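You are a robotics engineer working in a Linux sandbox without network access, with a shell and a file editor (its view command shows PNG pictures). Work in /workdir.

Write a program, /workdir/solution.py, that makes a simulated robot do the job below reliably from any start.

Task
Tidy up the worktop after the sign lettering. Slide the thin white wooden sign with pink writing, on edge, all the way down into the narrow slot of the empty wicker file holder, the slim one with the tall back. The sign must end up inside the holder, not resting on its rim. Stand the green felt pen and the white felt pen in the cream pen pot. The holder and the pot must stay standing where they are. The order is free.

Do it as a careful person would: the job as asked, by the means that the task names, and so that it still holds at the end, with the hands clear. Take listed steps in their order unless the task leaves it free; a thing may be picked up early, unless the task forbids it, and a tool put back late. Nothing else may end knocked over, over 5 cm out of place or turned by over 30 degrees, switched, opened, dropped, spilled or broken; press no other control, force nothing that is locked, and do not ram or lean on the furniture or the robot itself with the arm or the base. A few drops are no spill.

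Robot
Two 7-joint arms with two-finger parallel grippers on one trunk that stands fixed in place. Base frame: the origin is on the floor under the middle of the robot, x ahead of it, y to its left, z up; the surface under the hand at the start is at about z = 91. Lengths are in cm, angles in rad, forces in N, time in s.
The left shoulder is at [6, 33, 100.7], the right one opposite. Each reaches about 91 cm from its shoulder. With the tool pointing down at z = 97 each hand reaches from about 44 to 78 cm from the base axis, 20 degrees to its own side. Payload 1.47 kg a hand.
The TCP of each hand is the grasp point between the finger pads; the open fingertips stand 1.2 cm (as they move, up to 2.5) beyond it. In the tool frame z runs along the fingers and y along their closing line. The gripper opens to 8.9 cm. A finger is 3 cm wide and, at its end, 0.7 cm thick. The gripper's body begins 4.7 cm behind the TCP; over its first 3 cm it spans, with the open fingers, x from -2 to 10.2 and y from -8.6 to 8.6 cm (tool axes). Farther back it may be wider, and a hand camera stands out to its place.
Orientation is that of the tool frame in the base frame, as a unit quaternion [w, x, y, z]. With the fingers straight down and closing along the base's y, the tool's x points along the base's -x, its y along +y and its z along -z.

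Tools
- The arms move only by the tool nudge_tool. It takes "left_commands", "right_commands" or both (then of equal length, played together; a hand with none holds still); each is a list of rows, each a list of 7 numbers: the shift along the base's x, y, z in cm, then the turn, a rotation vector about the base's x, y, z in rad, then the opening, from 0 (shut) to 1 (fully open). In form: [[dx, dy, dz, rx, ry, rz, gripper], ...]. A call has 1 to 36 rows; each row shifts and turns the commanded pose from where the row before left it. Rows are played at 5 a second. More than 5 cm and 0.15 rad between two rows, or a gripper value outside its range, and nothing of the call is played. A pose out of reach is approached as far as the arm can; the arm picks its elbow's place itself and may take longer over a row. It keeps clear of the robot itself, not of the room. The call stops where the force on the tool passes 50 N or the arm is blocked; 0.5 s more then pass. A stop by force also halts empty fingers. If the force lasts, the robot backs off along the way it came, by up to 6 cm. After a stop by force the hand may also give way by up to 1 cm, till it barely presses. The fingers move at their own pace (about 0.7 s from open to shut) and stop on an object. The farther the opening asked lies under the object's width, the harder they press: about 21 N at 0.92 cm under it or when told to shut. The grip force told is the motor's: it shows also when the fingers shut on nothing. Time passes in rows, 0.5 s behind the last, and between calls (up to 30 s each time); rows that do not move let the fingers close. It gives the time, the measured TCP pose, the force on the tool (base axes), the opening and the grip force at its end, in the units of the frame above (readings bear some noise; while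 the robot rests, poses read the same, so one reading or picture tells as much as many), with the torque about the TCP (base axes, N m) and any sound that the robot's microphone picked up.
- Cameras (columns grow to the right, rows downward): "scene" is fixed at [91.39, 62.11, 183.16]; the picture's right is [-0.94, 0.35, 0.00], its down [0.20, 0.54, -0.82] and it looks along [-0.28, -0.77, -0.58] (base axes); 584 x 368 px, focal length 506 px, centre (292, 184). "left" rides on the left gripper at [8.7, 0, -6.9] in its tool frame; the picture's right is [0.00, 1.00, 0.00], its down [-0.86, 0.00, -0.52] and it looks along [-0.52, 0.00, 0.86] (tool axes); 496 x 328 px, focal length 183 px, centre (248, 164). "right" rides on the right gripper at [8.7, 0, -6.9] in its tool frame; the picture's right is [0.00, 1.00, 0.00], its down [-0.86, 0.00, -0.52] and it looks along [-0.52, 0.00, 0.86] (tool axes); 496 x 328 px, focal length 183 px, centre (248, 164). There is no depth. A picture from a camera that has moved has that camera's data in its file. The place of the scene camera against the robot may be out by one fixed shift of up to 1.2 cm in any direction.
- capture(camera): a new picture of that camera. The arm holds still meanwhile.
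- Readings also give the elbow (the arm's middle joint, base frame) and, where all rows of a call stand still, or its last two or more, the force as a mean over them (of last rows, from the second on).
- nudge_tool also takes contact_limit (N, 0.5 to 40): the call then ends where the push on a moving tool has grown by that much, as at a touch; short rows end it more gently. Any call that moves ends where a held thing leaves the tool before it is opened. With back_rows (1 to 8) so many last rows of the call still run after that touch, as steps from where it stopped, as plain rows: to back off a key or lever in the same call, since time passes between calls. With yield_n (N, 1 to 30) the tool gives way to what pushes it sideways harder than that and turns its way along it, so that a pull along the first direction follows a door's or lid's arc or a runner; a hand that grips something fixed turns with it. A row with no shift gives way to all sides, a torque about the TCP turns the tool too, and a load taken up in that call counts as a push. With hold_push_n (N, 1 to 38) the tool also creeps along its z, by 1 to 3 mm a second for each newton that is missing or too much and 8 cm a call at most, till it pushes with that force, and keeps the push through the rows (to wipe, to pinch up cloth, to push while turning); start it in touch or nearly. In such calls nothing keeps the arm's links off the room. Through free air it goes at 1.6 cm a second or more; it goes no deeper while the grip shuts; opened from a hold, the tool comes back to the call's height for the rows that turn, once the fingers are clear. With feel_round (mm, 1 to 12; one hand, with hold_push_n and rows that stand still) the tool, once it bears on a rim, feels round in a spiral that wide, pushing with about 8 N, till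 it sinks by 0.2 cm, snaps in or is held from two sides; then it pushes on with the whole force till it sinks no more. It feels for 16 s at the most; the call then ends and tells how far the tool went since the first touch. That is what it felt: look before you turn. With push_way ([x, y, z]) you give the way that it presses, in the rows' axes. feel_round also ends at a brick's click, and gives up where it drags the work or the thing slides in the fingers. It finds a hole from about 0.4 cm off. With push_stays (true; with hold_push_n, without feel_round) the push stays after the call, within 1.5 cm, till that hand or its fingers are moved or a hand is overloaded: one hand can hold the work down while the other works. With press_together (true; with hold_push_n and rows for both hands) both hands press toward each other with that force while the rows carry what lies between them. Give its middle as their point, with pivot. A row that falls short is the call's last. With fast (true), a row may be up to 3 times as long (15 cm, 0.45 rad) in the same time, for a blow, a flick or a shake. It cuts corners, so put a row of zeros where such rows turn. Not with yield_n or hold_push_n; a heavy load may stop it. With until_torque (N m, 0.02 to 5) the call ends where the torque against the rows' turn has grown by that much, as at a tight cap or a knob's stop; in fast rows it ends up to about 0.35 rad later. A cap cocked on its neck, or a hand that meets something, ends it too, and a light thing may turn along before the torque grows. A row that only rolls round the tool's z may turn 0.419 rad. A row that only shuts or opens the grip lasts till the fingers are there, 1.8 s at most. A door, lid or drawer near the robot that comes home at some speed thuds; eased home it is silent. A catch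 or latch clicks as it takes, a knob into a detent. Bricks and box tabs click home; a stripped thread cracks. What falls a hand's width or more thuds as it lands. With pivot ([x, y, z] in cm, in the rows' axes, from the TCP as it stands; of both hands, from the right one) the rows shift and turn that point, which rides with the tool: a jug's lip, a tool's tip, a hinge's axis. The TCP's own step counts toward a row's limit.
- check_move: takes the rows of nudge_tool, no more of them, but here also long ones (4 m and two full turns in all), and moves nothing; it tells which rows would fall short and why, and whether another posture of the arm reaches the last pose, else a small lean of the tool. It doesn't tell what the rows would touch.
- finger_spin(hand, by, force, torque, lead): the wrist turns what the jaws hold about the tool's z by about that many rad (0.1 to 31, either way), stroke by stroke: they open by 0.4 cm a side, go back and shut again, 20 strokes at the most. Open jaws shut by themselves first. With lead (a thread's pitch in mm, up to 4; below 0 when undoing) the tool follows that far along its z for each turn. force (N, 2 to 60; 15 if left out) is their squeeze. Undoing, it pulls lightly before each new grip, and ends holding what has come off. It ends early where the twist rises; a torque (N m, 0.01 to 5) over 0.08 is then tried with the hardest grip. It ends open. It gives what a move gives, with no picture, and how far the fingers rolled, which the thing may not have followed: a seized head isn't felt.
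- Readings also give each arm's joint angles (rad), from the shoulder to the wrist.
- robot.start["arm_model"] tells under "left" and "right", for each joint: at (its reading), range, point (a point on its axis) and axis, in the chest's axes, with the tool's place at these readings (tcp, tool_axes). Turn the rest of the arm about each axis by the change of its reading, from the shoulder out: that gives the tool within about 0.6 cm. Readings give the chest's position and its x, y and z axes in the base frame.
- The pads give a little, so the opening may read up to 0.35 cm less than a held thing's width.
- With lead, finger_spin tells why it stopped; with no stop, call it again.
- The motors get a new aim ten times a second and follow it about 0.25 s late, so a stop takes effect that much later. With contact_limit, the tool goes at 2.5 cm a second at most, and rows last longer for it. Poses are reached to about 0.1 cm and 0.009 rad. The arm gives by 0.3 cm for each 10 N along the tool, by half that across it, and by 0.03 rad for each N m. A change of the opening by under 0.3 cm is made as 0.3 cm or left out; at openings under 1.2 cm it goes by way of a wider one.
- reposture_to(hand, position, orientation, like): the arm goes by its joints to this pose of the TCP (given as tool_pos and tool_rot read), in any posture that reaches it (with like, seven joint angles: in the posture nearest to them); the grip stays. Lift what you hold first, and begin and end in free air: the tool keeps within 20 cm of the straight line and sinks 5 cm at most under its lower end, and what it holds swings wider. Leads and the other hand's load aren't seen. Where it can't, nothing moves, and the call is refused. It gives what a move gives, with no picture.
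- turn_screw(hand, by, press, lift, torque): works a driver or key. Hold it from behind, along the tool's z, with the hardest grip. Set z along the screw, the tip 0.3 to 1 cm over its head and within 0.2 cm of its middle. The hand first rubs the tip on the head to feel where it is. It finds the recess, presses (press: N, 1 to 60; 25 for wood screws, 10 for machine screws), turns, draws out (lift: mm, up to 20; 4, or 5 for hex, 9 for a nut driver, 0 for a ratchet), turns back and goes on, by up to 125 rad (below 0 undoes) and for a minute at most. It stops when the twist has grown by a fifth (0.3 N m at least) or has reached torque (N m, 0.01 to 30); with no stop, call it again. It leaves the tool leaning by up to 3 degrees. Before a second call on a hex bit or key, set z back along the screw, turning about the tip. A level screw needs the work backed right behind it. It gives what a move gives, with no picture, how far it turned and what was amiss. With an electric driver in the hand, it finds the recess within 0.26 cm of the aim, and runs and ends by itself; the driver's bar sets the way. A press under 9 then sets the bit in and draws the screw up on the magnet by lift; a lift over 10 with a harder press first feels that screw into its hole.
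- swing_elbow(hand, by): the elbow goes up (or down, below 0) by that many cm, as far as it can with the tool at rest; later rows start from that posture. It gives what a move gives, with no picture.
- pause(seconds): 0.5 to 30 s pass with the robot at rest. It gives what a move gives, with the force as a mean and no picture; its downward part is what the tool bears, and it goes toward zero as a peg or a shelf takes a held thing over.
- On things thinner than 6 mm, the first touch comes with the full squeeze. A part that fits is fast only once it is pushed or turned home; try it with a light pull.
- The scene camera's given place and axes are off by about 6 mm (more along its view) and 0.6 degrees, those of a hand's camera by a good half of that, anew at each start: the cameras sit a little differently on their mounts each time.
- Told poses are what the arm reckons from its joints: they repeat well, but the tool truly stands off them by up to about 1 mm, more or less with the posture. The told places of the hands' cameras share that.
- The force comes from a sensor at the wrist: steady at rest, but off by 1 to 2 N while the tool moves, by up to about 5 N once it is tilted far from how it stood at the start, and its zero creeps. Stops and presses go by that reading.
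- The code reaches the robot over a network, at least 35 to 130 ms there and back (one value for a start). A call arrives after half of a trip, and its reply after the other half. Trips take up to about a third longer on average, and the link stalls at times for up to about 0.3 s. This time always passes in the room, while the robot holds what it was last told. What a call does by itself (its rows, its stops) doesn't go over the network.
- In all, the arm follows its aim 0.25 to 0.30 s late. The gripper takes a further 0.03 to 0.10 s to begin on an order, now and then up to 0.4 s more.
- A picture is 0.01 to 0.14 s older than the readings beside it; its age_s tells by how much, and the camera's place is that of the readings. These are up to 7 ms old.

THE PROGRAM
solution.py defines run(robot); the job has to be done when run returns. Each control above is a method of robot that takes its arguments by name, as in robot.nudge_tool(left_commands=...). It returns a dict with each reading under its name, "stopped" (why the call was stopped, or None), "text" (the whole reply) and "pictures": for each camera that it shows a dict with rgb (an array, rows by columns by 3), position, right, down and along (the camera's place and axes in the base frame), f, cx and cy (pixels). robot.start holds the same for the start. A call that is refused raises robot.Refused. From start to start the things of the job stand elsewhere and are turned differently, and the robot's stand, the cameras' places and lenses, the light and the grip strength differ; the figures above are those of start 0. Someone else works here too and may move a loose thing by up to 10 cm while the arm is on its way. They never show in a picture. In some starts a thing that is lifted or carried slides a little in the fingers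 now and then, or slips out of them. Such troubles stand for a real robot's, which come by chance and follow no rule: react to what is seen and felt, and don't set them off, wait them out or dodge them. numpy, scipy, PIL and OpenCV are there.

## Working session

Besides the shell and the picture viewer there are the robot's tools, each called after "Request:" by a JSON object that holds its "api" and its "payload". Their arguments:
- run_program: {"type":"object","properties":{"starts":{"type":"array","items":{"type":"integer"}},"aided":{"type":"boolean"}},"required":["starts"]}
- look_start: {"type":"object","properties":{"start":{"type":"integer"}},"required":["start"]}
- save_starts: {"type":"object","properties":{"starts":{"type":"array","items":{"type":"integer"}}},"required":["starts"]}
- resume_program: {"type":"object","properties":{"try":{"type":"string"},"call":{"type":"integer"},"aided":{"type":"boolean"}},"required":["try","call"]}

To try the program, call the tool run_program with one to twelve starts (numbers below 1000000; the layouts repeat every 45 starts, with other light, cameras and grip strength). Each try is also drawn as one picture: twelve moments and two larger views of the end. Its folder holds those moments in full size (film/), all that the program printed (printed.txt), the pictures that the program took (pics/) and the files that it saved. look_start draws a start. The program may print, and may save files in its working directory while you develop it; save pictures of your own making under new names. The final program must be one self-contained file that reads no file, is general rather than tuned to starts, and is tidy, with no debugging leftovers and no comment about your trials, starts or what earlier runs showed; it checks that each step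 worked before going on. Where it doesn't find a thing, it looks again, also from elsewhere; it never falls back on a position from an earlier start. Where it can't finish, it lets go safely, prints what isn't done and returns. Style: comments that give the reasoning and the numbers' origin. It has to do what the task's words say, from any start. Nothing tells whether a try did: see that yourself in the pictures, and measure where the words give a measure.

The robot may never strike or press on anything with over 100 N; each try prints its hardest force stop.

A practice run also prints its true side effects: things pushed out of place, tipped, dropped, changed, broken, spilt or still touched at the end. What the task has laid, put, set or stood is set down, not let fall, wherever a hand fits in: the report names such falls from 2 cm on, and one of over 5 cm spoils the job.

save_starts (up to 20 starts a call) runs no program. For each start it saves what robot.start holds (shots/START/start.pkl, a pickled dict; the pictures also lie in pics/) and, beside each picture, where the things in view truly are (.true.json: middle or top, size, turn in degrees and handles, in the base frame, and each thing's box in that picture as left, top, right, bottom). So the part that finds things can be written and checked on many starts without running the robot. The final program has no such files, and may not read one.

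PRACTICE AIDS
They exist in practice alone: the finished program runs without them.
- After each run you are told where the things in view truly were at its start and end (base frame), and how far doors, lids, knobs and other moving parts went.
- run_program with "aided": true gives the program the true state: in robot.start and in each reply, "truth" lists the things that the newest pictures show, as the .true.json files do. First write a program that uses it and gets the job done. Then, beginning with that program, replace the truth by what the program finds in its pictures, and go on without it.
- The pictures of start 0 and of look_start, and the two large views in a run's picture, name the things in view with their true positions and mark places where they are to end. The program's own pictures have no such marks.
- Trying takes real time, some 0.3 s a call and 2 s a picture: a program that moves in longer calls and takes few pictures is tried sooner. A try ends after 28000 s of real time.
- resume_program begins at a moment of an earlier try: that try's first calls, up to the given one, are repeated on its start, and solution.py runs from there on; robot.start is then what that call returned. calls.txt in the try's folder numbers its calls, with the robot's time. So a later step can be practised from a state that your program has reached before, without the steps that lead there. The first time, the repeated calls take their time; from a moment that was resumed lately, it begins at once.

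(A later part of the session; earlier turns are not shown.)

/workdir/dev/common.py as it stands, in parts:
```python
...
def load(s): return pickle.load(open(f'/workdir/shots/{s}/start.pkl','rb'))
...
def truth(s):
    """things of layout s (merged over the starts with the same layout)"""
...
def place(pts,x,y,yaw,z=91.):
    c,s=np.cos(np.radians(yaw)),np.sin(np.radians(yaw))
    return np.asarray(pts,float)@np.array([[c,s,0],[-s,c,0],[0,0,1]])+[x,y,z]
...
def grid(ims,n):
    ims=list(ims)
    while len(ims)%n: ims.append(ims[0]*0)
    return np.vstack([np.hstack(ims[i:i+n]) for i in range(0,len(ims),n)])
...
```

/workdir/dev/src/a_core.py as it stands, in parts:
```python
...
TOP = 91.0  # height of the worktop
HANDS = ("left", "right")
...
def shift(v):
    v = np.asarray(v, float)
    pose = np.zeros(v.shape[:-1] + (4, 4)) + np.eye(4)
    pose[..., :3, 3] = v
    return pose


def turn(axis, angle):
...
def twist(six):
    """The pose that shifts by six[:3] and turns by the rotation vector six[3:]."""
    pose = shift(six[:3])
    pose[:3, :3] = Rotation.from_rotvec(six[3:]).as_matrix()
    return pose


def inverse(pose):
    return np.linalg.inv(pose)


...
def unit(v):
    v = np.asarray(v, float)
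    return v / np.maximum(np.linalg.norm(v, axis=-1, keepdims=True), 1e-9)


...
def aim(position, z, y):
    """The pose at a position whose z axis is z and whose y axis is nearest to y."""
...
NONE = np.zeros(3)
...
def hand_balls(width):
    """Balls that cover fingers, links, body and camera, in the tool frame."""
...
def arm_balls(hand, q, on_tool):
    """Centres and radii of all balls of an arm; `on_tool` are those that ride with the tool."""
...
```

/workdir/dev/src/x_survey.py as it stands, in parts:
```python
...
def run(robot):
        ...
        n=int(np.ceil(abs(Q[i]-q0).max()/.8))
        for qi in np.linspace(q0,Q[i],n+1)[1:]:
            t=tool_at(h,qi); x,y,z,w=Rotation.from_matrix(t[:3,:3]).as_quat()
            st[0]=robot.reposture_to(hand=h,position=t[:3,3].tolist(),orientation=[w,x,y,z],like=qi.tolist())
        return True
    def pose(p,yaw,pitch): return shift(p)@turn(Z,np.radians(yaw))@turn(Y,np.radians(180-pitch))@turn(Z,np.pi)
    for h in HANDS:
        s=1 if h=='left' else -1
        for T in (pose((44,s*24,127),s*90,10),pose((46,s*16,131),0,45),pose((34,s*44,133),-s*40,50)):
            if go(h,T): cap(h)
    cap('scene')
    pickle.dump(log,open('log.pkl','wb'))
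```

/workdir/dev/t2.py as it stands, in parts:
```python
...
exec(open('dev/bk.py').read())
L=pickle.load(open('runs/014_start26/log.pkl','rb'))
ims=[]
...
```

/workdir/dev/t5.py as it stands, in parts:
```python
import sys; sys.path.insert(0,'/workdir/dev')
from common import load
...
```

Request:
{"api": "run_program", "payload": {"starts": [4], "aided": true}}

```text
start 4: the program ran to its end; ended at 35 s after 28 calls; force stops 0; side effects: none; picture: runs/016_start4/film.png
truly, at the start (base frame, cm): felt pen middle [60.5, -21.0, 91.5], turned 0.0 degrees; band pot top [77.9, -17.7, 91.4], turned -6.0 degrees; felt pen middle [57.0, -17.1, 91.5], turned 0.0 degrees; wooden plaque middle [52.8, 22.4, 98.7], turned 139.0 degrees
truly, at the end (base frame, cm): felt pen middle [60.5, -21.0, 91.5], turned 0.0 degrees; band pot top [77.9, -17.7, 91.4], turned -6.0 degrees; felt pen middle [57.0, -17.1, 91.5], turned 0.0 degrees; wooden plaque middle [52.8, 22.4, 98.7], turned 139.0 degrees
```

```bash
cd /workdir; cat > dev/showlog.py <<'E'
import sys; sys.path.insert(0,'/workdir/dev')
from common import *
L=pickle.load(open(sys.argv[1]+'/log.pkl','rb'))
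idx=[int(a) for a in sys.argv[2:]] or range(len(L))
ims=[]
for i in idx:
    e=L[i]; im=cv2.resize(e['pic']['rgb'],(496,328)); cv2.putText(im,f"{i} {e['name']}",(5,20),0,.6,(255,255,0),2); ims.append(im)
Image.fromarray(grid(ims,3)).save('/workdir/dev/m.png')
E
python dev/showlog.py runs/016_start4 3 4 5 6 7 8; cat runs/016_start4/printed.txt; python -c "
import pickle; L=pickle.load(open('runs/016_start4/log.pkl','rb')); print({k:v for k,v in L[4]['pic'].items() if k!='rgb'}); print([[t['name'] for t in e['truth']] for e in L][4])"
```

```text
{'position': array([ 47.24,  16.02, 141.92]), 'right': array([-1.0e-04, -1.0e+00,  2.4e-03]), 'down': array([-9.699e-01, -5.000e-04, -2.433e-01]), 'along': array([ 0.2433, -0.0024, -0.9699]), 'f': 183.0, 'cx': 248.0, 'cy': 164.0, 'age_s': 0.04}
['felt pen', 'band pot', 'felt pen', 'wooden plaque']
```

View /workdir/dev/m.png

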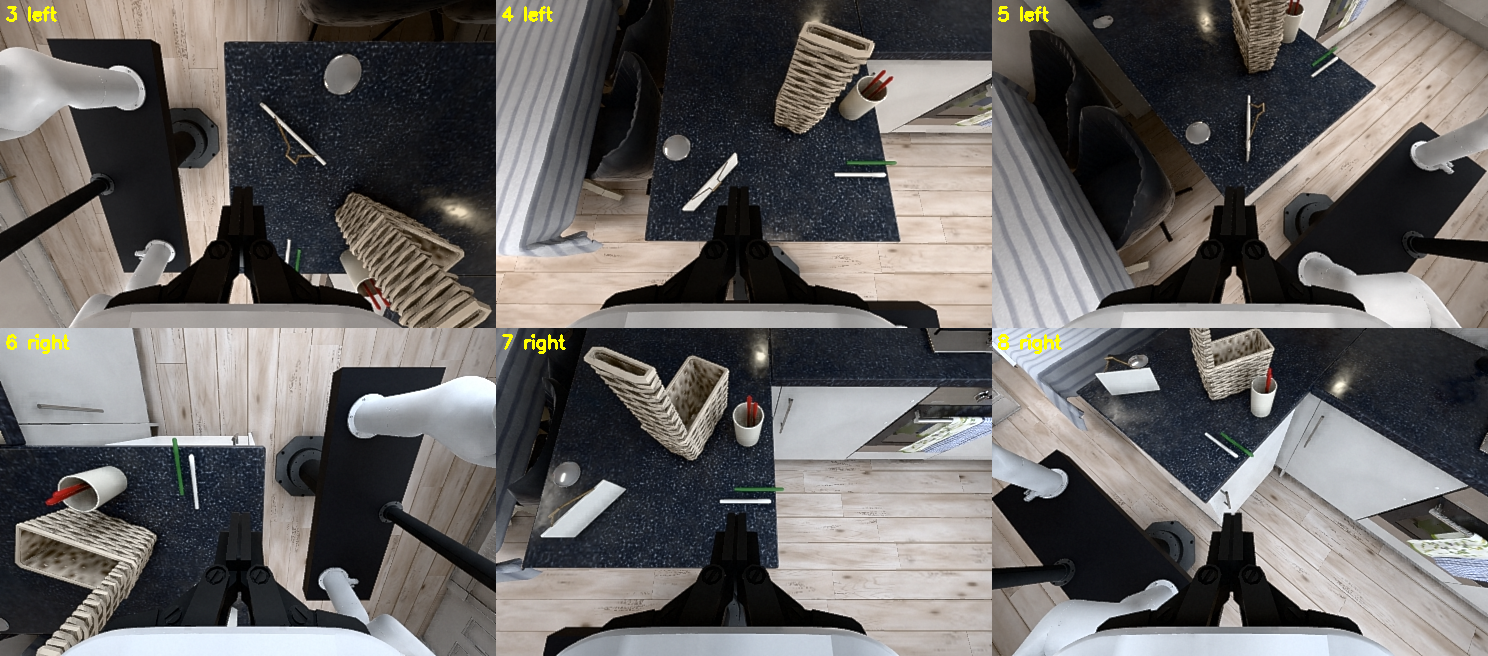

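```bash
cd /workdir; sed -i 's/pose((46,s\*16,131),0,45),pose((34,s\*44,133),-s\*40,50)/pose((48,s*16,132),0,55),pose((38,s*44,135),-s*40,70)/' dev/src/x_survey.py; cat dev/src/a_core.py dev/src/x_survey.py > solution.py
```

```text
(no output)
```

Request:
{"api": "run_program", "payload": {"starts": [0,7,9,11,16,21,25,26,27,40,37,10], "aided": true}}

```text
start 0: the program ran to its end; ended at 29 s after 24 calls; force stops 0; side effects: none; picture: runs/017_start0/film.png
truly, at the start (base frame, cm): felt pen middle [38.5, -54.1, 91.5], turned -45.0 degrees; band pot top [54.4, -64.0, 91.4], turned -142.0 degrees; felt pen middle [38.8, -48.8, 91.5], turned -45.0 degrees; wooden plaque middle [53.0, -21.8, 98.7], turned 158.0 degrees; felt pen middle [53.4, -62.7, 98.5], turned -52.0 degrees; felt pen middle [53.1, -65.0, 98.5], turned -52.0 degrees; pen pot middle [54.4, -64.0, 96.0], turned -142.0 degrees
truly, at the end (base frame, cm): felt pen middle [38.5, -54.1, 91.5], turned -45.0 degrees; band pot top [54.4, -64.0, 91.4], turned -142.0 degrees; felt pen middle [38.8, -48.8, 91.5], turned -45.0 degrees; wooden plaque middle [53.0, -21.8, 98.7], turned 158.0 degrees; felt pen middle [53.4, -62.7, 98.5], turned -52.0 degrees; felt pen middle [53.1, -65.0, 98.5], turned -52.0 degrees

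start 7: the program ran to its end; ended at 18 s after 15 calls; force stops 0; side effects: none; picture: runs/017_start7/film.png
truly, at the start (base frame, cm): felt pen middle [60.5, -11.0, 91.5], turned 0.0 degrees; band pot top [81.8, 8.7, 91.4], turned 104.0 degrees; felt pen middle [57.0, -7.1, 91.5], turned 0.0 degrees; wooden plaque middle [51.1, 22.3, 98.7], turned 62.0 degrees; felt pen middle [81.4, 10.3, 98.5], turned -166.0 degrees; felt pen middle [83.4, 9.1, 98.5], turned -166.0 degrees; pen pot middle [81.8, 8.7, 96.0], turned 104.0 degrees
truly, at the end (base frame, cm): felt pen middle [60.5, -11.0, 91.5], turned 0.0 degrees; band pot top [81.8, 8.7, 91.4], turned 104.0 degrees; felt pen middle [57.0, -7.1, 91.5], turned 0.0 degrees; wooden plaque middle [51.1, 22.3, 98.7], turned 62.0 degrees
no way right [ 44. -24. 127.] 16.495768681412017 -0.4212735099082394
no way right [ 48. -16. 132.] -2.7709974173030467 -0.4212735099082394
no way right [ 38. -44. 135.] -0.00014015037257308904 -0.4212735099082394

start 9: the program ran to its end; ended at 35 s after 28 calls; force stops 0; side effects: none; picture: runs/017_start9/film.png
truly, at the start (base frame, cm): felt pen middle [50.5, -16.0, 91.5], turned 0.0 degrees; band pot top [87.1, -4.5, 91.4], turned 56.0 degrees; felt pen middle [47.0, -12.1, 91.5], turned 0.0 degrees; wooden plaque middle [66.1, 18.3, 98.7], turned 124.0 degrees; leaflet basket top [46.9, 13.6, 91.6], turned 16.0 degrees; leaflet basket middle [46.9, 13.6, 105.8], turned 16.0 degrees
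truly, at the end (base frame, cm): felt pen middle [50.5, -16.0, 91.5], turned 0.0 degrees; band pot top [87.1, -4.5, 91.4], turned 56.0 degrees; felt pen middle [47.0, -12.1, 91.5], turned 0.0 degrees; wooden plaque middle [66.1, 18.3, 98.7], turned 124.0 degrees; leaflet basket top [46.9, 13.6, 91.6], turned 16.0 degrees

start 11: the program ran to its end; ended at 36 s after 28 calls; force stops 0; side effects: none; picture: runs/017_start11/film.png
truly, at the start (base frame, cm): felt pen middle [60.5, -16.0, 91.5], turned 0.0 degrees; felt pen middle [57.0, -12.1, 91.5], turned 0.0 degrees; wooden plaque middle [66.1, 24.0, 98.7], turned -147.0 degrees; felt pen middle [66.6, -6.8, 98.5], turned -110.0 degrees; felt pen middle [68.6, -5.8, 98.5], turned -110.0 degrees; pen pot middle [68.1, -7.3, 96.0], turned 160.0 degrees
truly, at the end (base frame, cm): felt pen middle [60.5, -16.0, 91.5], turned 0.0 degrees; band pot top [68.1, -7.3, 91.4], turned 160.0 degrees; felt pen middle [57.0, -12.1, 91.5], turned 0.0 degrees; wooden plaque middle [66.1, 24.0, 98.7], turned -147.0 degrees

start 16: the program ran to its end; ended at 36 s after 28 calls; force stops 0; side effects: none; picture: runs/017_start16/film.png
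truly, at the start (base frame, cm): felt pen middle [45.5, -21.0, 91.5], turned 0.0 degrees; band pot top [71.0, -11.7, 91.4], turned -150.0 degrees; felt pen middle [42.0, -17.1, 91.5], turned 0.0 degrees; wooden plaque middle [47.7, 21.5, 98.7], turned 16.0 degrees; leaflet basket top [47.7, 8.8, 91.6], turned 90.0 degrees; leaflet basket middle [47.7, 8.8, 105.8], turned 90.0 degrees; felt pen middle [69.6, -12.5, 98.5], turned -60.0 degrees; felt pen middle [70.2, -10.3, 98.5], turned -60.0 degrees; pen pot middle [71.0, -11.7, 96.0], turned -150.0 degrees
truly, at the end (base frame, cm): felt pen middle [45.5, -21.0, 91.5], turned 0.0 degrees; band pot top [71.0, -11.7, 91.4], turned -150.0 degrees; felt pen middle [42.0, -17.1, 91.5], turned 0.0 degrees; wooden plaque middle [47.7, 21.5, 98.7], turned 16.0 degrees; leaflet basket top [47.7, 8.8, 91.6], turned 90.0 degrees

start 21: the program ran to its end; ended at 35 s after 28 calls; force stops 0; side effects: none; picture: runs/017_start21/film.png
truly, at the start (base frame, cm): felt pen middle [45.5, -21.0, 91.5], turned 0.0 degrees; band pot top [54.0, -18.5, 91.4], turned -103.0 degrees; felt pen middle [42.0, -17.1, 91.5], turned 0.0 degrees; wooden plaque middle [54.1, 21.3, 98.7], turned -84.0 degrees; felt pen middle [52.4, -18.1, 98.5], turned -13.0 degrees; felt pen middle [53.6, -20.1, 98.5], turned -13.0 degrees; pen pot middle [54.0, -18.5, 96.0], turned -103.0 degrees
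truly, at the end (base frame, cm): felt pen middle [45.5, -21.0, 91.5], turned 0.0 degrees; band pot top [54.0, -18.5, 91.4], turned -103.0 degrees; felt pen middle [42.0, -17.1, 91.5], turned 0.0 degrees; wooden plaque middle [54.1, 21.3, 98.7], turned -84.0 degrees

start 25: the program ran to its end; ended at 29 s after 24 calls; force stops 0; side effects: none; picture: runs/017_start25/film.png
truly, at the start (base frame, cm): felt pen middle [35.0, -50.6, 91.5], turned -45.0 degrees; band pot top [63.2, -59.4, 91.4], turned -144.0 degrees; felt pen middle [35.3, -45.3, 91.5], turned -45.0 degrees; wooden plaque middle [57.2, -15.0, 98.7], turned -88.0 degrees; felt pen middle [62.2, -58.2, 98.5], turned -54.0 degrees; felt pen middle [61.9, -60.4, 98.5], turned -54.0 degrees; pen pot middle [63.2, -59.4, 96.0], turned -144.0 degrees
truly, at the end (base frame, cm): felt pen middle [35.0, -50.6, 91.5], turned -45.0 degrees; band pot top [63.2, -59.4, 91.4], turned -144.0 degrees; felt pen middle [35.3, -45.3, 91.5], turned -45.0 degrees; wooden plaque middle [57.2, -15.0, 98.7], turned -88.0 degrees

start 26: the program ran to its end; ended at 34 s after 28 calls; force stops 0; side effects: none; picture: runs/017_start26/film.png
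truly, at the start (base frame, cm): felt pen middle [60.5, -16.0, 91.5], turned 0.0 degrees; band pot top [82.2, 2.2, 91.4], turned -169.0 degrees; felt pen middle [57.0, -12.1, 91.5], turned 0.0 degrees; wooden plaque middle [67.9, 23.8, 98.7], turned 100.0 degrees
truly, at the end (base frame, cm): felt pen middle [60.5, -16.0, 91.5], turned 0.0 degrees; band pot top [82.2, 2.2, 91.4], turned -169.0 degrees; felt pen middle [57.0, -12.1, 91.5], turned 0.0 degrees; wooden plaque middle [67.9, 23.8, 98.7], turned 100.0 degrees

start 27: the program ran to its end; ended at 38 s after 28 calls; force stops 0; side effects: none; picture: runs/017_start27/film.png
truly, at the start (base frame, cm): felt pen middle [60.5, -16.0, 91.5], turned 0.0 degrees; band pot top [77.7, -3.4, 91.4], turned -101.0 degrees; felt pen middle [57.0, -12.1, 91.5], turned 0.0 degrees; wooden plaque middle [65.6, 27.6, 98.7], turned 83.0 degrees; felt pen middle [76.1, -3.1, 98.5], turned -11.0 degrees; felt pen middle [77.4, -5.0, 98.5], turned -11.0 degrees; pen pot middle [77.7, -3.4, 96.0], turned -101.0 degrees
truly, at the end (base frame, cm): felt pen middle [60.5, -16.0, 91.5], turned 0.0 degrees; band pot top [77.7, -3.4, 91.4], turned -101.0 degrees; felt pen middle [57.0, -12.1, 91.5], turned 0.0 degrees; wooden plaque middle [65.6, 27.6, 98.7], turned 83.0 degrees

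start 40: the program ran to its end; ended at 36 s after 28 calls; force stops 0; side effects: none; picture: runs/017_start40/film.png
truly, at the start (base frame, cm): felt pen middle [60.5, -21.0, 91.5], turned 0.0 degrees; band pot top [85.9, -21.0, 91.4], turned 7.0 degrees; felt pen middle [57.0, -17.1, 91.5], turned 0.0 degrees; wooden plaque middle [69.5, 26.2, 98.7], turned -162.0 degrees
truly, at the end (base frame, cm): felt pen middle [60.5, -21.0, 91.5], turned 0.0 degrees; band pot top [85.9, -21.0, 91.4], turned 7.0 degrees; felt pen middle [57.0, -17.1, 91.5], turned 0.0 degrees; wooden plaque middle [69.5, 26.2, 98.7], turned -162.0 degrees

start 37: the program ran to its end; ended at 36 s after 28 calls; force stops 0; side effects: none; picture: runs/017_start37/film.png
truly, at the start (base frame, cm): felt pen middle [60.5, -21.0, 91.5], turned 0.0 degrees; band pot top [85.2, -10.3, 91.4], turned 30.0 degrees; felt pen middle [57.0, -17.1, 91.5], turned 0.0 degrees; wooden plaque middle [44.7, 22.8, 98.7], turned -121.0 degrees; leaflet basket middle [66.6, 12.6, 105.8], turned -76.0 degrees
truly, at the end (base frame, cm): felt pen middle [60.5, -21.0, 91.5], turned 0.0 degrees; band pot top [85.2, -10.3, 91.4], turned 30.0 degrees; felt pen middle [57.0, -17.1, 91.5], turned 0.0 degrees; wooden plaque middle [44.7, 22.8, 98.7], turned -121.0 degrees

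start 10: the program ran to its end; ended at 36 s after 28 calls; force stops 0; side effects: none; picture: runs/017_start10/film.png
truly, at the start (base frame, cm): felt pen middle [55.5, -16.0, 91.5], turned 0.0 degrees; band pot top [84.5, -7.7, 91.4], turned 9.0 degrees; felt pen middle [52.0, -12.1, 91.5], turned 0.0 degrees; wooden plaque middle [67.1, 33.6, 98.7], turned 61.0 degrees; leaflet basket middle [59.9, 11.1, 105.8], turned 137.0 degrees
truly, at the end (base frame, cm): felt pen middle [55.5, -16.0, 91.5], turned 0.0 degrees; band pot top [84.5, -7.7, 91.4], turned 9.0 degrees; felt pen middle [52.0, -12.1, 91.5], turned 0.0 degrees; wooden plaque middle [67.1, 33.6, 98.7], turned 61.0 degrees
```

```bash
cd /workdir; cat > dev/src/b_view.py <<'E'


# ---------------------------------------------------------------- pictures

class View:
    """One picture with its camera, and with the pixels that the robot covers marked."""

    def __init__(self, name, picture, mounts, robot_balls):
        self.name, self.mounts = name, mounts
        self.told = aim(picture["position"], picture["along"], picture["down"])
        self.focal, self.centre = picture["f"], np.array([picture["cx"], picture["cy"]])
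        self.rgb = np.asarray(picture["rgb"], np.float32)
        self.grey = self.rgb.mean(2)
        self.size = np.array(self.grey.shape[::-1])
        self.robot = self._covered_by(*robot_balls)

    def camera(self, mount=None):
        return self.told @ twist(self.mounts[self.name] if mount is None else mount)

    def project(self, points):
        """Pixel places of points; those behind the camera fall far outside the picture."""
        camera = self.camera()
        local = (points - camera[:3, 3]) @ camera[:3, :3]
        return self.centre + self.focal * local[..., :2] / np.maximum(local[..., 2:], 1e-3)

    def rays(self, pixels, mount=None):
        local = np.concatenate([(pixels - self.centre) / self.focal, np.ones(pixels.shape[:-1] + (1,))], -1)
        return unit(local @ self.camera(mount)[:3, :3].T)

    def on_worktop(self, pixels, mount=None):
        eye, rays = self.camera(mount)[:3, 3], self.rays(pixels, mount)
        return eye[:2] + rays[..., :2] * (TOP - eye[Z]) / rays[..., 2:]

    def read(self, image, pixels, outside):
        """The nearest pixels' values, and `outside` beyond the picture's border."""
        index = np.clip(pixels, 0, self.size - 1).astype(int)
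        within = (pixels[..., 0] > 1) & (pixels[..., 1] > 1)
        within &= (pixels[..., 0] < self.size[0] - 1) & (pixels[..., 1] < self.size[1] - 1)
        return np.where(within, image[index[..., 1], index[..., 0]], outside)

    def _covered_by(self, centres, radii):
        columns, rows = np.meshgrid(*[np.arange(1, n, 2.0) for n in self.size])
        offsets = centres - self.camera()[:3, 3]
        distance = np.linalg.norm(offsets, axis=1)
        seen = distance > radii + 1.5  # leaves out the camera's own housing
        widths = np.sqrt(1 - ((radii[seen] + 0.15) / distance[seen]) ** 2)
        covered = (self.rays(np.stack([columns, rows], -1)) @ unit(offsets[seen]).T > widths).any(-1)
        return cv2.resize(covered.astype(np.uint8), tuple(self.size), interpolation=cv2.INTER_NEAREST) > 0


def floor_grid(step):
    """Points on the worktop's plane over all that the arms can reach."""
    x, y = np.meshgrid(np.arange(22, 104, step), np.arange(-78, 56, step), indexing="ij")
    return np.stack([x, y, np.full_like(x, TOP)], -1)


def speckle_matches(views):
    """Pairs of pixels in which two pictures show the same speckles of the worktop.

    Each picture is redrawn as if seen from straight above, where 6 cm patches of
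    the pattern look alike and lie at most 2.6 cm apart.
    """
    step, half, reach = 0.2, 15, 13
    grid = floor_grid(step)
    flats = []
    for view in views:
        pixels = view.project(grid)
        log = np.log(view.grey + 10)
        flat = cv2.remap(log, (pixels - 0.5).astype(np.float32), None, cv2.INTER_CUBIC)
        fine = cv2.GaussianBlur(flat, (0, 0), 0.8) - cv2.GaussianBlur(flat, (0, 0), 3)
        bare = view.read(~view.robot & (cv2.blur(view.grey, (5, 5)) < 100), pixels, False)
        flats.append((fine, cv2.erode(bare.astype(np.uint8), np.ones((2 * half + 5,) * 2))))
    matches = []
    border = half + reach
    for a, b in itertools.combinations(range(len(views)), 2):
        (fine_a, bare_a), (fine_b, bare_b) = flats[a], flats[b]
        pairs = []
        for i, j in itertools.product(*[range(border, n - border, 20) for n in fine_a.shape]):
            if not (bare_a[i, j] and bare_b[i, j]):
                continue
            likeness = cv2.matchTemplate(fine_b[i - border:i + border + 1, j - border:j + border + 1],
                                         fine_a[i - half:i + half + 1, j - half:j + half + 1], cv2.TM_CCOEFF_NORMED)
            m, n = np.unravel_index(likeness.argmax(), likeness.shape)
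            if likeness[m, n] > 0.55 and 0 < m < 2 * reach and 0 < n < 2 * reach:
                moved = [m + summit(*likeness[m - 1:m + 2, n]) - reach, n + summit(*likeness[m, n - 1:n + 2]) - reach, 0]
                pairs.append((grid[i, j], grid[i, j] + step * np.array(moved)))
        if len(pairs) >= 4:
            pairs = np.array(pairs)
            matches.append((views[a], views[a].project(pairs[:, 0]), views[b], views[b].project(pairs[:, 1])))
    return matches


def summit(before, at, after):
    """Where the parabola through three evenly spaced values peaks, from the middle one."""
    return np.clip((after - before) / np.maximum(4 * at - 2 * before - 2 * after, 1e-9), -0.5, 0.5)


def calibrate(views, mounts):
    """Finds how each camera really sits: all must see each speckle at the same place."""
    matches = speckle_matches(views)
    names = list(mounts)
    # The stated errors: about 0.35 cm and 0.35 degrees on a hand, and more for the scene camera.
    spread = np.array([[1.2] * 3 + [0.011] * 3 if name == "scene" else [0.35] * 3 + [0.006] * 3 for name in names])

    def misfit(values):
        trial = dict(zip(names, values.reshape(-1, 6) * spread))
        apart = [a.on_worktop(in_a, trial[a.name]) - b.on_worktop(in_b, trial[b.name])
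                 for a, in_a, b, in_b in matches]
        return np.concatenate([gap.ravel() / 0.15 for gap in apart] + [values])

    values = np.zeros(spread.size)
    for scale in (5.0, 1.0):
        values = least_squares(misfit, values, loss="cauchy", f_scale=scale).x
    mounts.update(zip(names, values.reshape(-1, 6) * spread))
    return matches, misfit(values)[:-18]*.15
E
cat > dev/lib.py <<'E'
import sys,glob,time; sys.path.insert(0,'/workdir/dev')
from common import truth,load,grid,pickle,Image
for _f in sorted(glob.glob('/workdir/dev/src/[a-w]_*.py')): exec(compile(open(_f).read(),_f,'exec'))
np.set_printoptions(precision=2,suppress=True,linewidth=200)
def rballs(st):
    b=[arm_balls(h,st[h+'_joint angles'],hand_balls(st[h+'_opening'])) for h in HANDS]
    return np.vstack([x[0] for x in b]),np.concatenate([x[1] for x in b])
def views_of(run):
    L=pickle.load(open(run+'/log.pkl','rb')); mounts={c:np.zeros(6) for c in('scene','left','right')}
    return [View(e['name'],e['pic'],mounts,rballs(e['st'])) for e in L],mounts,L
def save(ims,n): Image.fromarray(grid([np.clip(i,0,255).astype(np.uint8) for i in ims],n)).save('/workdir/dev/m.png')
E
cat > dev/t6.py <<'E'
exec(open('/workdir/dev/lib.py').read())
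for run in sorted(glob.glob('runs/01[67]_*')):
    t=time.time(); V,M,L=views_of(run); t1=time.time()
    m,r=calibrate(V,M)
    print(run,len(V),len(r)//2,'med',np.median(abs(r)).round(3),'out',(abs(r)>.3).mean().round(2),*[np.r_[M[c][:3],np.degrees(M[c][3:])] for c in M],round(t1-t,1),round(time.time()-t1,1))
V,M,L=views_of('runs/017_start9')
save([cv2.resize(np.where(v.robot[...,None],v.rgb*.6+[100,0,0],v.rgb),(496,328)) for v in V[:6]],3)
E
python dev/t6.py
```

```text
runs/016_start4 10 1687 med 0.027 out 0.01 [ 1.12  0.6   1.06 -0.21  0.56 -0.12] [ 0.27 -0.06 -0.4   0.13 -0.04 -0.29] [ 0.39 -0.02 -0.16  0.15  0.08 -0.16] 0.2 1.6
runs/017_start0 10 1651 med 0.03 out 0.03 [-0.1   0.56  0.94  0.17  0.17 -1.18] [ 0.    0.23  0.58  0.18 -0.16  0.13] [-0.38  0.2   0.14 -0.41  0.12  0.16] 0.1 1.7
runs/017_start10 10 1484 med 0.029 out 0.01 [-0.24 -0.28 -0.01 -0.53  0.23  0.85] [ 0.3   0.36 -0.03  0.02 -0.37  0.25] [-0.5   0.29  1.04 -0.18 -0.1   0.24] 0.1 1.6
runs/017_start11 10 1811 med 0.024 out 0.0 [ 0.05  0.05 -0.17  0.94 -0.08 -0.28] [ 0.1   0.13 -0.08 -0.23  0.02  0.15] [ 0.36 -0.23  0.04 -0.26  0.41  0.1 ] 0.1 1.6
runs/017_start16 10 2582 med 0.037 out 0.01 [ 0.49 -0.13  0.5  -0.28 -0.09 -0.23] [ 0.01 -0.06  0.08 -0.05  0.02 -0.05] [ 0.05 -0.09  0.34 -0.03  0.27  0.18] 0.1 1.8
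runs/017_start21 10 2201 med 0.04 out 0.02 [-0.56  0.13  0.03  0.14 -0.17  0.33] [-0.22 -0.16  0.68  0.3  -0.17  0.19] [ 0.15  0.29  0.44 -0.16 -0.06 -0.13] 0.1 1.9
runs/017_start25 10 1204 med 0.03 out 0.1 [-0.53 -0.18 -0.43 -0.16  0.12 -0.28] [-0.12 -0.14  0.38  0.08 -0.08 -0.09] [-0.08 -0.15  0.05 -0.16 -0.28  0.3 ] 0.1 1.6
runs/017_start26 10 2431 med 0.024 out 0.0 [ 0.31 -0.2  -0.33  0.35 -0.42 -0.77] [-0.24 -0.04 -0.48  0.05 -0.23 -0.09] [ 0.11 -0.34  0.12 -0.   -0.1   0.13] 0.1 1.9
runs/017_start27 10 1555 med 0.022 out 0.01 [-0.34 -0.23  0.68 -0.06 -0.58  0.43] [-0.11 -0.13 -0.43 -0.01  0.22 -0.05] [ 0.05 -0.1  -0.74 -0.26  0.12 -0.27] 0.1 1.4
runs/017_start37 10 1113 med 0.03 out 0.02 [ 0.82  0.61  0.11  0.07 -0.15 -0.35] [-0.08 -0.01  0.34  0.04  0.06  0.16] [ 0.36  0.29  0.   -0.04  0.01  0.06] 0.1 1.5
runs/017_start40 10 2318 med 0.032 out 0.01 [-0.16  0.37 -0.6  -0.25  0.02 -0.5 ] [ 0.15  0.13  0.59 -0.03  0.1  -0.2 ] [ 0.26 -0.02  0.96  0.02  0.18 -0.61] 0.1 1.7
runs/017_start7 7 1030 med 0.025 out 0.0 [ 0.7  -0.6  -0.1  -0.4   0.21 -0.13] [ 0.26  0.14 -0.65  0.43  0.04 -0.05] [-0.48 -0.31 -0.54 -0.43  0.01  0.49] 0.1 0.8
runs/017_start9 10 2063 med 0.047 out 0.01 [-0.08 -0.11  1.53  0.74 -0.19  0.18] [ 0.29  0.06  0.03  0.03 -0.32 -0.07] [-0.01 -0.15  0.29 -0.01 -0.41 -0.07] 0.1 1.8
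```

View /workdir/dev/m.png

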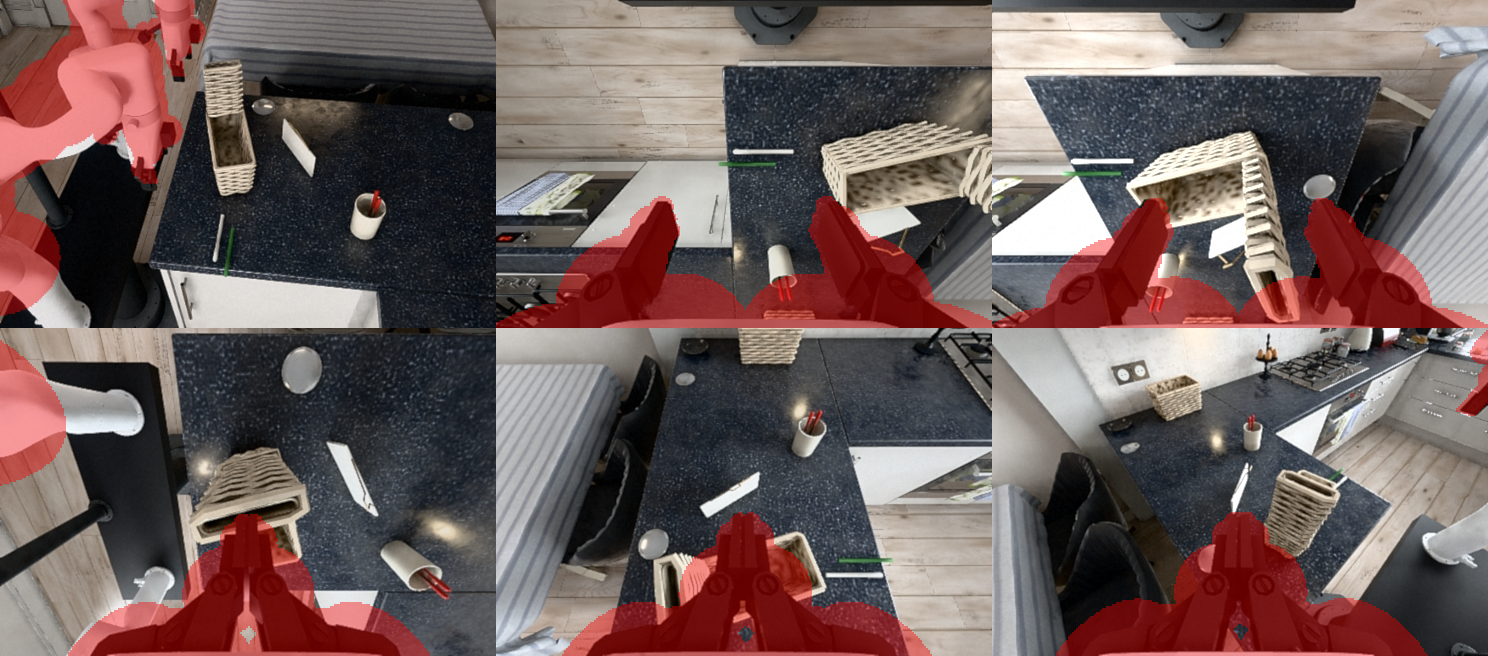

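```bash
cd /workdir; cat > dev/src/c_things.py <<'E'


# ---------------------------------------------------------------- the things and how to find them

def oblong(x, y_low, y_high, z):
    return np.array([(x, y_low, z), (x, y_high, z), (-x, y_high, z), (-x, y_low, z)], float)


def rod(start, end, radius, sides):
    """A round bar as its two end rings."""
    start, end = np.array(start, float), np.array(end, float)
    angles = np.linspace(0, 2 * np.pi, sides, endpoint=False)
    ring = radius * np.stack([np.cos(angles), np.sin(angles), np.zeros(sides)], 1)
    return tuple(place(aim(point, end - start, (0.1, 1, 0)), ring) for point in (start, end))


class Shape:
    """A thing as convex solids, each spanned by two rings of corners, with points along its edges."""

    def __init__(self, solids, spacing, roughness):
        self.roughness = roughness  # cm by which the real outline wanders from the model's
        self.corners = [np.concatenate(rings) for rings in solids]
        self.planes, samples = [], []
        for low, high in solids:
            count, middle = len(low), (low + high).mean(0) / 2
            after = np.roll(np.arange(count), -1)
            normals = unit(np.vstack([np.cross(low[after] - low, high - low),
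                                      [np.cross(ring[1] - ring[0], ring[2] - ring[1]) for ring in (low, high)]]))
            anchors = np.vstack([low, low[0], high[0]])
            normals *= np.sign(((anchors - middle) * normals).sum(1))[:, None]
            self.planes.append((normals, (anchors * normals).sum(1)))
            for i, j in enumerate(after):
                for a, b, face in ((low[i], low[j], count), (high[i], high[j], count + 1), (low[j], high[j], j)):
                    parts = max(1, round(np.linalg.norm(b - a) / spacing))
                    samples += [(a + (b - a) * (k + 0.5) / parts, unit(b - a), normals[i], normals[face], middle)
                                for k in range(parts)]
        self.samples = np.array(samples).swapaxes(0, 1)

    def gap(self, points):
        """About how far points lie outside the shape."""
        return np.min([(points @ normals.T - offsets).max(-1) for normals, offsets in self.planes], 0)

    def outline(self, pose, eye):
        """Points where the sight grazes the shape, the way outward there, and the half width behind them."""
        points, along, face_a, face_b, middles = self.samples
        sight = points - place(inverse(pose), [eye])
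        grazed = (sight * face_a).sum(1) * (sight * face_b).sum(1) < 0
        outward = unit(np.cross(along, sight))[grazed]
        depth = ((points - middles)[grazed] * outward).sum(1)
        return place(pose, points[grazed]), (outward * np.sign(depth)[:, None]) @ pose[:3, :3].T, np.abs(depth)


# Sizes in cm, measured on the things. The sign's origin is the middle of its lower edge, with x
# along it. Its stiff cord hanger leans backward (+y) and ends in a narrow neck from KNEE to CROWN.
BOARD = (9.0, 0.3, 8.5)
ROOT, KNEE, CROWN = np.array([6.15, -0.07, 8.5]), np.array([1.23, 2.08, 13.7]), np.array([1.1, 3.3, 15.2])
MIRRORED = np.array([-1, 1, 1])
CORD = [(ROOT, KNEE), (KNEE, CROWN), (CROWN, CROWN * MIRRORED),
        (CROWN * MIRRORED, KNEE * MIRRORED), (KNEE * MIRRORED, ROOT * MIRRORED)]
SIGN = Shape([tuple(oblong(BOARD[X], -BOARD[Y], BOARD[Y], z) for z in (0, BOARD[Z]))]
             + [rod(a, b, 0.17, 4) for a, b in CORD], 0.8, 0.03)
# The holder's origin is the middle of its foot; its slot runs along y toward the tall back.
RIM, BACK_TOP = 12.8, 29.8
HOLDER = Shape([(oblong(4.5, -10.8, 10.8, 0), oblong(5.8, -12.05, 12.05, RIM)),
                (oblong(5.4, 8.4, 11.6, RIM), oblong(5.4, 8.4, 11.6, BACK_TOP))], 0.8, 0.2)
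POT_RADIUS, POT_HEIGHT = 3.8, 10.0
POT = Shape([rod(NONE, (0, 0, POT_HEIGHT), POT_RADIUS, 24)], 0.8, 0.05)
PEN_RADIUS, PEN_HALF = 0.55, 7.1  # a pen's origin is its middle, with z along it
PEN = Shape([rod((0, 0, -PEN_HALF), (0, 0, PEN_HALF), PEN_RADIUS, 8)], 0.8, 0.05)


def tint(view, colour):
    """How strongly each pixel shows a colour, from 0 to 1. "pale" is whatever outshines the worktop."""
    if colour not in view.tints:
        red, green, blue = cv2.split(view.rgb)
        if colour == "green":
            strength = ((green - np.maximum(red, blue)) / (green + 20) - 0.04) / 0.25
        elif colour == "red":
            strength = ((red - np.maximum(green, blue)) / (red + 20) - 0.25) / 0.3
        else:
            below = view.read(np.where(view.robot, 255, red), view.project(floor_grid(2.0)), 255)
            dark = np.median(below[below < 90]) if (below < 90).any() else 40.0
            strength = (red - dark - 12) / (dark + 40)
        view.tints[colour] = np.clip(strength, 0, 1).astype(np.float32)
    return view.tints[colour]


def hidden(view, things):
    """Pixels that the robot or any of the (shape, pose) pairs covers."""
    mask = view.robot.astype(np.uint8)
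    for shape, pose in things:
        for corners in shape.corners:
            pixels = view.project(place(pose, corners))
            if np.abs(pixels).max() < 1e4:
                cv2.fillConvexPoly(mask, cv2.convexHull(np.round(16 * pixels - 8).astype(np.int32)), 1, shift=4)
    return mask > 0


def filled(views, colour, points, others):
    """How surely a thing of this colour fills each point: every picture that sees it has to agree."""
    total, count = 0.0, 0.0
    for view in views:
        image = np.where(hidden(view, others), -1, cv2.blur(tint(view, colour), (2, 2), anchor=(0, 0)))
        value = view.read(image, view.project(points) - 0.5, -1)
        total, count = total + np.where(value >= 0, np.log(np.abs(value) + 0.1), 0), count + (value >= 0)
    return np.exp((total + 0.5 * np.log(0.1)) / (count + 0.5)) - 0.1


def guesses(views, shape, colour, stance, heights, others, wanted):
    """Likely poses of a thing that rests in a known stance, anywhere on the worktop and turned any way.

    Level cuts through the thing must be filled, and a band round them empty.
    """
    step = 0.5
    grid = floor_grid(step)
    cuts = [filled(views, colour, grid + (0, 0, z), others).astype(np.float32) for z in heights]
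    extent = np.ceil(np.linalg.norm(place(stance, np.concatenate(shape.corners))[:, :2], axis=1).max()) + 3
    x, y = np.meshgrid(*[np.arange(-extent, extent + step / 2, step)] * 2, indexing="ij")
    yaws = np.radians(np.arange(0, 360, 6) if extent > 8 else [0])
    scores = np.zeros((len(yaws),) + grid.shape[:2], np.float32)
    for score, yaw in zip(scores, yaws):
        for cut, z in zip(cuts, heights):
            gap = shape.gap(place(inverse(turn(Z, yaw) @ stance), np.stack([x, y, np.full_like(x, z)], -1)))
            inner, band = (gap < 0.15) & (gap > -2), (gap > 0.8) & (gap < 2.5)
            score += cv2.filter2D(cut, -1, inner / max(inner.sum(), 1) - band / band.sum())
    poses = []
    for _ in range(wanted):
        k, i, j = np.unravel_index(scores.argmax(), scores.shape)
        poses.append(shift(grid[i, j]) @ turn(Z, yaws[k]) @ stance)
        similar = np.cos(yaws - yaws[k]) > 0.9
        scores[similar, max(i - 6, 0):i + 7, max(j - 6, 0):j + 7] = -np.inf
    return poses


def edges(view, shape, colour, pose, others, reach):
    """Searches across the outline, `reach` cm either way, for where the colour ends.

    Returns the visible outline points, their outward ways, the size of a pixel
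    there, how far out the edge lies, and how clear it is.
    """
    eye = view.camera()[:3, 3]
    points, outward, depth = shape.outline(pose, eye)
    pixel = np.linalg.norm(points - eye, axis=1) / view.focal
    beside = view.project(points + outward * np.maximum(2.5 * pixel, 0.4)[:, None])
    free = ~view.read(hidden(view, others + [(shape, pose)]), beside, True)
    free &= ~view.read(hidden(view, others), view.project(points), True)
    points, outward, depth, pixel = points[free], outward[free], depth[free], pixel[free]
    step = np.maximum(pixel / 2, reach / 12)
    offsets = step[:, None] * np.arange(-17, 18)
    across = view.project(points[:, None] + offsets[..., None] * outward[:, None]) - 0.5
    profile = map_coordinates(tint(view, colour), [across[..., 1], across[..., 0]], order=1, mode="nearest")
    weights = np.array([0.2, 0.25, 0.3, 0.25, 0, -0.25, -0.3, -0.25, -0.2])
    drop = np.lib.stride_tricks.sliding_window_view(profile, 9, 1) @ weights
    offsets = offsets[:, 4:-4]
    nearness = 1 - 0.4 * (offsets / np.maximum(reach, 3 * step)[:, None]) ** 2
    best = (drop * np.maximum(nearness, 0))[:, 1:-1].argmax(1) + 1
    rows = np.arange(len(best))
    found = offsets[rows, best] + step * summit(*(drop[rows, best + k] for k in (-1, 0, 1)))
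    # A thing thinner than the blur of three pixels looks that wide.
    found -= np.maximum(1.5 * pixel - depth, 0) * 0.8
    return points, outward, pixel, found, drop[rows, best]


def fit(views, shape, colour, pose, others, freedom, reaches=(1.5, 1.0, 0.6, 0.4)):
    """Moves a pose until the shape's outline lies on the pictures' edges.

    `freedom` holds as columns the shifts and turns (base axes, about the thing's
    origin) that it may make, each as large as is likely. Returns the pose, the share
    of the visible outline that has an edge under it, and that outline's point count.
    """
    start, amounts = pose, np.zeros(freedom.shape[1])
    for reach in reaches:
        points, outward, pixel, found, clear = map(np.concatenate, zip(
            *[edges(view, shape, colour, pose, others, reach) for view in views]))
        effect = np.hstack([outward, np.cross(points - pose[:3, 3], outward)]) @ freedom
        wanted = found + effect @ amounts
        noise = np.hypot(np.hypot(0.35 * pixel, shape.roughness), reach / 5)
        for _ in range(6):
            miss = wanted - effect @ amounts
            weight = np.clip(2.5 * clear - 0.25, 0, 1) / (noise ** 2 + miss ** 2 / 3) / 4
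            amounts = np.linalg.solve(effect.T * weight @ effect + np.eye(len(amounts)), effect.T * weight @ wanted)
        move = freedom @ amounts
        pose = twist(np.r_[NONE, move[3:]]) @ start
        pose[:3, 3] = start[:3, 3] + move[:3]
    agree = (clear > 0.2) & (np.abs(wanted - effect @ amounts) < pixel + 2 * shape.roughness)
    return pose, agree.sum() / (len(agree) + 10), len(agree)


ON_WORKTOP = np.diag([2, 2, 0, 0, 0, 0.2])
LYING_PEN = shift((0, 0, PEN_RADIUS)) @ turn(Y, np.pi / 2)
E
sed -i 's/        self.robot = self._covered_by(\*robot_balls)/        self.robot = self._covered_by(*robot_balls)\n        self.tints = {}/' dev/src/b_view.py
cat >> dev/lib.py <<'E'
def cached(run):
    import os
    V,M,L=views_of(run); f=run+'/mounts.pkl'
    if os.path.exists(f): M.update(pickle.load(open(f,'rb')))
    else: calibrate(V[:10],M); pickle.dump(M,open(f,'wb'))
    return V,M,L
def xyyaw(T): return np.r_[T[:2,3],np.degrees(np.arctan2(T[1,0],T[0,0]))]
def tpose(t): return shift([t[0],t[1],91])@turn(Z,np.radians(t[2]))
def wrap(a): return (a+180)%360-180
def overlay(v,things,k=2,centre=None,size=(160,120)):
    if centre is None: x0,y0,w,h=0,0,*v.size
    else: u=v.project(np.array(centre,float)); w,h=size; x0,y0=u[0]-w/2,u[1]-h/2
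    im=cv2.warpAffine(v.rgb.astype(np.uint8),np.array([[k,0,-k*x0+(k-1)/2],[0,k,-k*y0+(k-1)/2]],float),(int(w*k),int(h*k)),flags=cv2.INTER_CUBIC)
    for shape,pose in things:
        p,_,_=shape.outline(pose,v.camera()[:3,3])
        for u in (v.project(p)-[x0,y0])*k-.5:
            if abs(u).max()<1e4: cv2.circle(im,tuple((u*16).astype(int)),12,(255,0,255),-1,cv2.LINE_AA,4)
    return im
E
cat > dev/t7.py <<'E'
exec(open('/workdir/dev/lib.py').read())
out={}
for run in sorted(glob.glob('runs/01[67]_*')):
    s=int(run.split('start')[1]); tr=truth(s); V,M,L=cached(run); V=V[:-1]; others=[]; t=time.time(); line=[]
    for name,shape,col,st,hs,n in (('holder',HOLDER,'pale',np.eye(4),(2,10,18,27),3),('pot',POT,'pale',np.eye(4),(2,8),3),('sign',SIGN,'pale',np.eye(4),(1.5,4,7),4),('green',PEN,'green',LYING_PEN,(.55,),2),('white',PEN,'pale',LYING_PEN,(.55,),4)):
        G=guesses(V,shape,col,st,hs,others,n)
        F=[fit(V,shape,col,g,others,ON_WORKTOP) for g in G]; i=np.argmax([f[1] for f in F]); T=F[i][0]
        others.append((shape,T)); e=''
        if name=='sign': e=xyyaw(T@shift([0,1.675,0]))-tr['sign']; e[2]=wrap(e[2])
        elif name in tr: e=xyyaw(T)-tr[name]; e[2]=wrap(e[2]); e=e[:2] if name=='pot' else e
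        elif name=='holder': e=xyyaw(T)
        else: e=min((T[:2,3]-p[:2] for p in tr['lying']),key=np.linalg.norm)
        line.append(f"{name} {i} {np.array([f[1] for f in F])} {e}")
    out[run]=others and [o[1] for o in others]
    print(s,' | '.join(line),round(time.time()-t,1),flush=True)
pickle.dump(out,open('dev/found.pkl','wb'))
E
python dev/t7.py
```

```text
4 holder 0 [0.9  0.53 0.71] [81.15 -2.13 65.44] | pot 0 [0.82 0.36 0.19] [0.22 0.12] | sign 0 [0.86 0.59 0.4  0.35] [ 0.02 -0.06 -0.37] | green 1 [0.97 0.97] [0.12 0.17] | white 0 [0.95 0.95 0.77 0.77] [0.14 0.12] 2.3
0 holder 0 [0.95 0.71 0.69] [ 0.08  0.01 -0.61] | pot 0 [0.7  0.45 0.19] [ 0.07 -0.07] | sign 1 [0.5  0.83 0.34 0.42] [-0.05  0.02 -0.36] | green 0 [0.95 0.95] [0.1  0.05] | white 1 [0.92 0.92 0.7  0.75] [ 0.07 -0.07] 2.3
10 holder 0 [0.85 0.49 0.65] [ 0.02 -0.11 -0.54] | pot 0 [0.81 0.18 0.41] [-0.01 -0.13] | sign 0 [0.76 0.51 0.6  0.35] [-0.13  0.15 -0.52] | green 1 [0.96 0.96] [-0.03  0.18] | white 1 [0.94 0.94 0.87 0.94] [-0.06  0.03] 2.2
11 holder 0 [0.86 0.38 0.25] [90.2  17.05 54.37] | pot 0 [0.82 0.36 0.14] [ 0.09 -0.14] | sign 0 [0.91 0.62 0.61 0.91] [-0.   -0.14  0.12] | green 0 [0.96 0.96] [-0.    0.18] | white 1 [0.96 0.96 0.77 0.92] [0.03 0.06] 2.3
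16 holder 0 [0.81 0.65 0.41] [-0.16 -0.17  0.47] | pot 0 [0.86 0.49 0.22] [ 0.04 -0.23] | sign 0 [0.84 0.54 0.45 0.38] [-0.11  0.04  0.45] | green 0 [0.96 0.96] [-0.13  0.18] | white 0 [0.95 0.95 0.78 0.75] [-0.13 -0.01] 2.3
21 holder 0 [0.85 0.59 0.39] [ 78.07   1.27 -98.27] | pot 0 [0.59 0.42 0.21] [ 0.06 -0.17] | sign 3 [0.65 0.92 0.62 0.92] [ 0.12 -0.16 -0.17] | green 0 [0.93 0.93] [0.06 0.15] | white 0 [0.92 0.92 0.77 0.79] [ 0.02 -0.01] 2.4
25 holder 0 [0.91 0.47 0.74] [  73.1   -39.59 -137.23] | pot 0 [0.87 0.39 0.27] [ 0.05 -0.49] | sign 3 [0.79 0.93 0.79 0.93] [ 0.   -0.15 -0.72] | green 0 [0.85 0.85] [0.1  0.02] | white 0 [0.92 0.91 0.5  0.51] [ 0.02 -0.14] 2.3
26 holder 0 [0.81 0.14 0.42] [ 88.37  15.55 -82.33] | pot 0 [0.92 0.28 0.2 ] [ 0.07 -0.25] | sign 0 [0.93 0.63 0.91 0.63] [-0.04 -0.22  0.31] | green 1 [0.96 0.96] [0.02 0.04] | white 1 [0.95 0.95 0.71 0.74] [0.04 0.  ] 2.4
27 holder 2 [0.8 0.8 0.8] [ 84.18  20.79 -58.52] | pot 0 [0.76 0.21 0.27] [ 0.07 -0.29] | sign 0 [0.83 0.63 0.75 0.64] [-0.12 -0.13  0.24] | green 1 [0.97 0.97] [0.04 0.2 ] | white 3 [0.95 0.95 0.95 0.96] [0.02 0.11] 2.2
37 holder 0 [0.92 0.65 0.91] [-0.2  -0.31  0.34] | pot 0 [0.81 0.36 0.81] [-0.05 -0.33] | sign 1 [0.6  0.8  0.46 0.43] [-0.05 -0.2  -0.55] | green 0 [0.93 0.92] [-0.04  0.2 ] | white 0 [0.9  0.9  0.78 0.78] [ 0.01 -0.15] 2.2
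40 holder 0 [0.93 0.59 0.79] [ 84.89   2.03 112.11] | pot 0 [0.76 0.29 0.2 ] [ 0.13 -0.08] | sign 3 [0.9 0.6 0.6 0.9] [-0.13 -0.13 -0.26] | green 0 [0.95 0.95] [-0.02  0.13] | white 1 [0.94 0.94 0.74 0.74] [-0.03 -0.11] 2.3
7 holder 1 [0.95 0.95 0.44] [ 91.21  29.91 158.05] | pot 2 [0.87 0.45 0.89] [ 0.28 -0.54] | sign 0 [0.91 0.55 0.55 0.33] [-0.03 -0.16 -0.2 ] | green 1 [0.95 0.96] [-0.14 -0.16] | white 0 [0.93 0.93 0.73 0.75] [-0.13 -0.29] 2.2
9 holder 0 [0.86 0.8  0.4 ] [-0.09 -0.04  0.14] | pot 0 [0.86 0.41 0.25] [ 0.04 -0.2 ] | sign 0 [0.92 0.54 0.22 0.23] [ 0.03 -0.07 -0.45] | green 0 [0.95 0.95] [-0.04  0.11] | white 1 [0.94 0.95 0.38 0.37] [-0.04  0.  ] 2.3
```

```bash
cd /workdir; cat > dev/t8.py <<'E'
exec(open('/workdir/dev/lib.py').read())
F=pickle.load(open('dev/found.pkl','rb'))
ims=[]
for run,ids in (('runs/017_start37',(0,3,4,7)),('runs/017_start10',(0,3,6,7))):
    V,M,L=cached(run); T=F[run]
    for i in ids: ims.append(overlay(V[i],[(HOLDER,T[0])],2,T[0][:3,3]+[0,0,14],(220,180)))
for run,ids in (('runs/017_start25',(0,2,6,7)),):
    V,M,L=cached(run); T=F[run]
    for i in ids: ims.append(overlay(V[i],[(POT,T[1])],4,T[1][:3,3]+[0,0,6],(110,90)))
save(ims,4)
E
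python dev/t8.py
```

```text
(no output)
```

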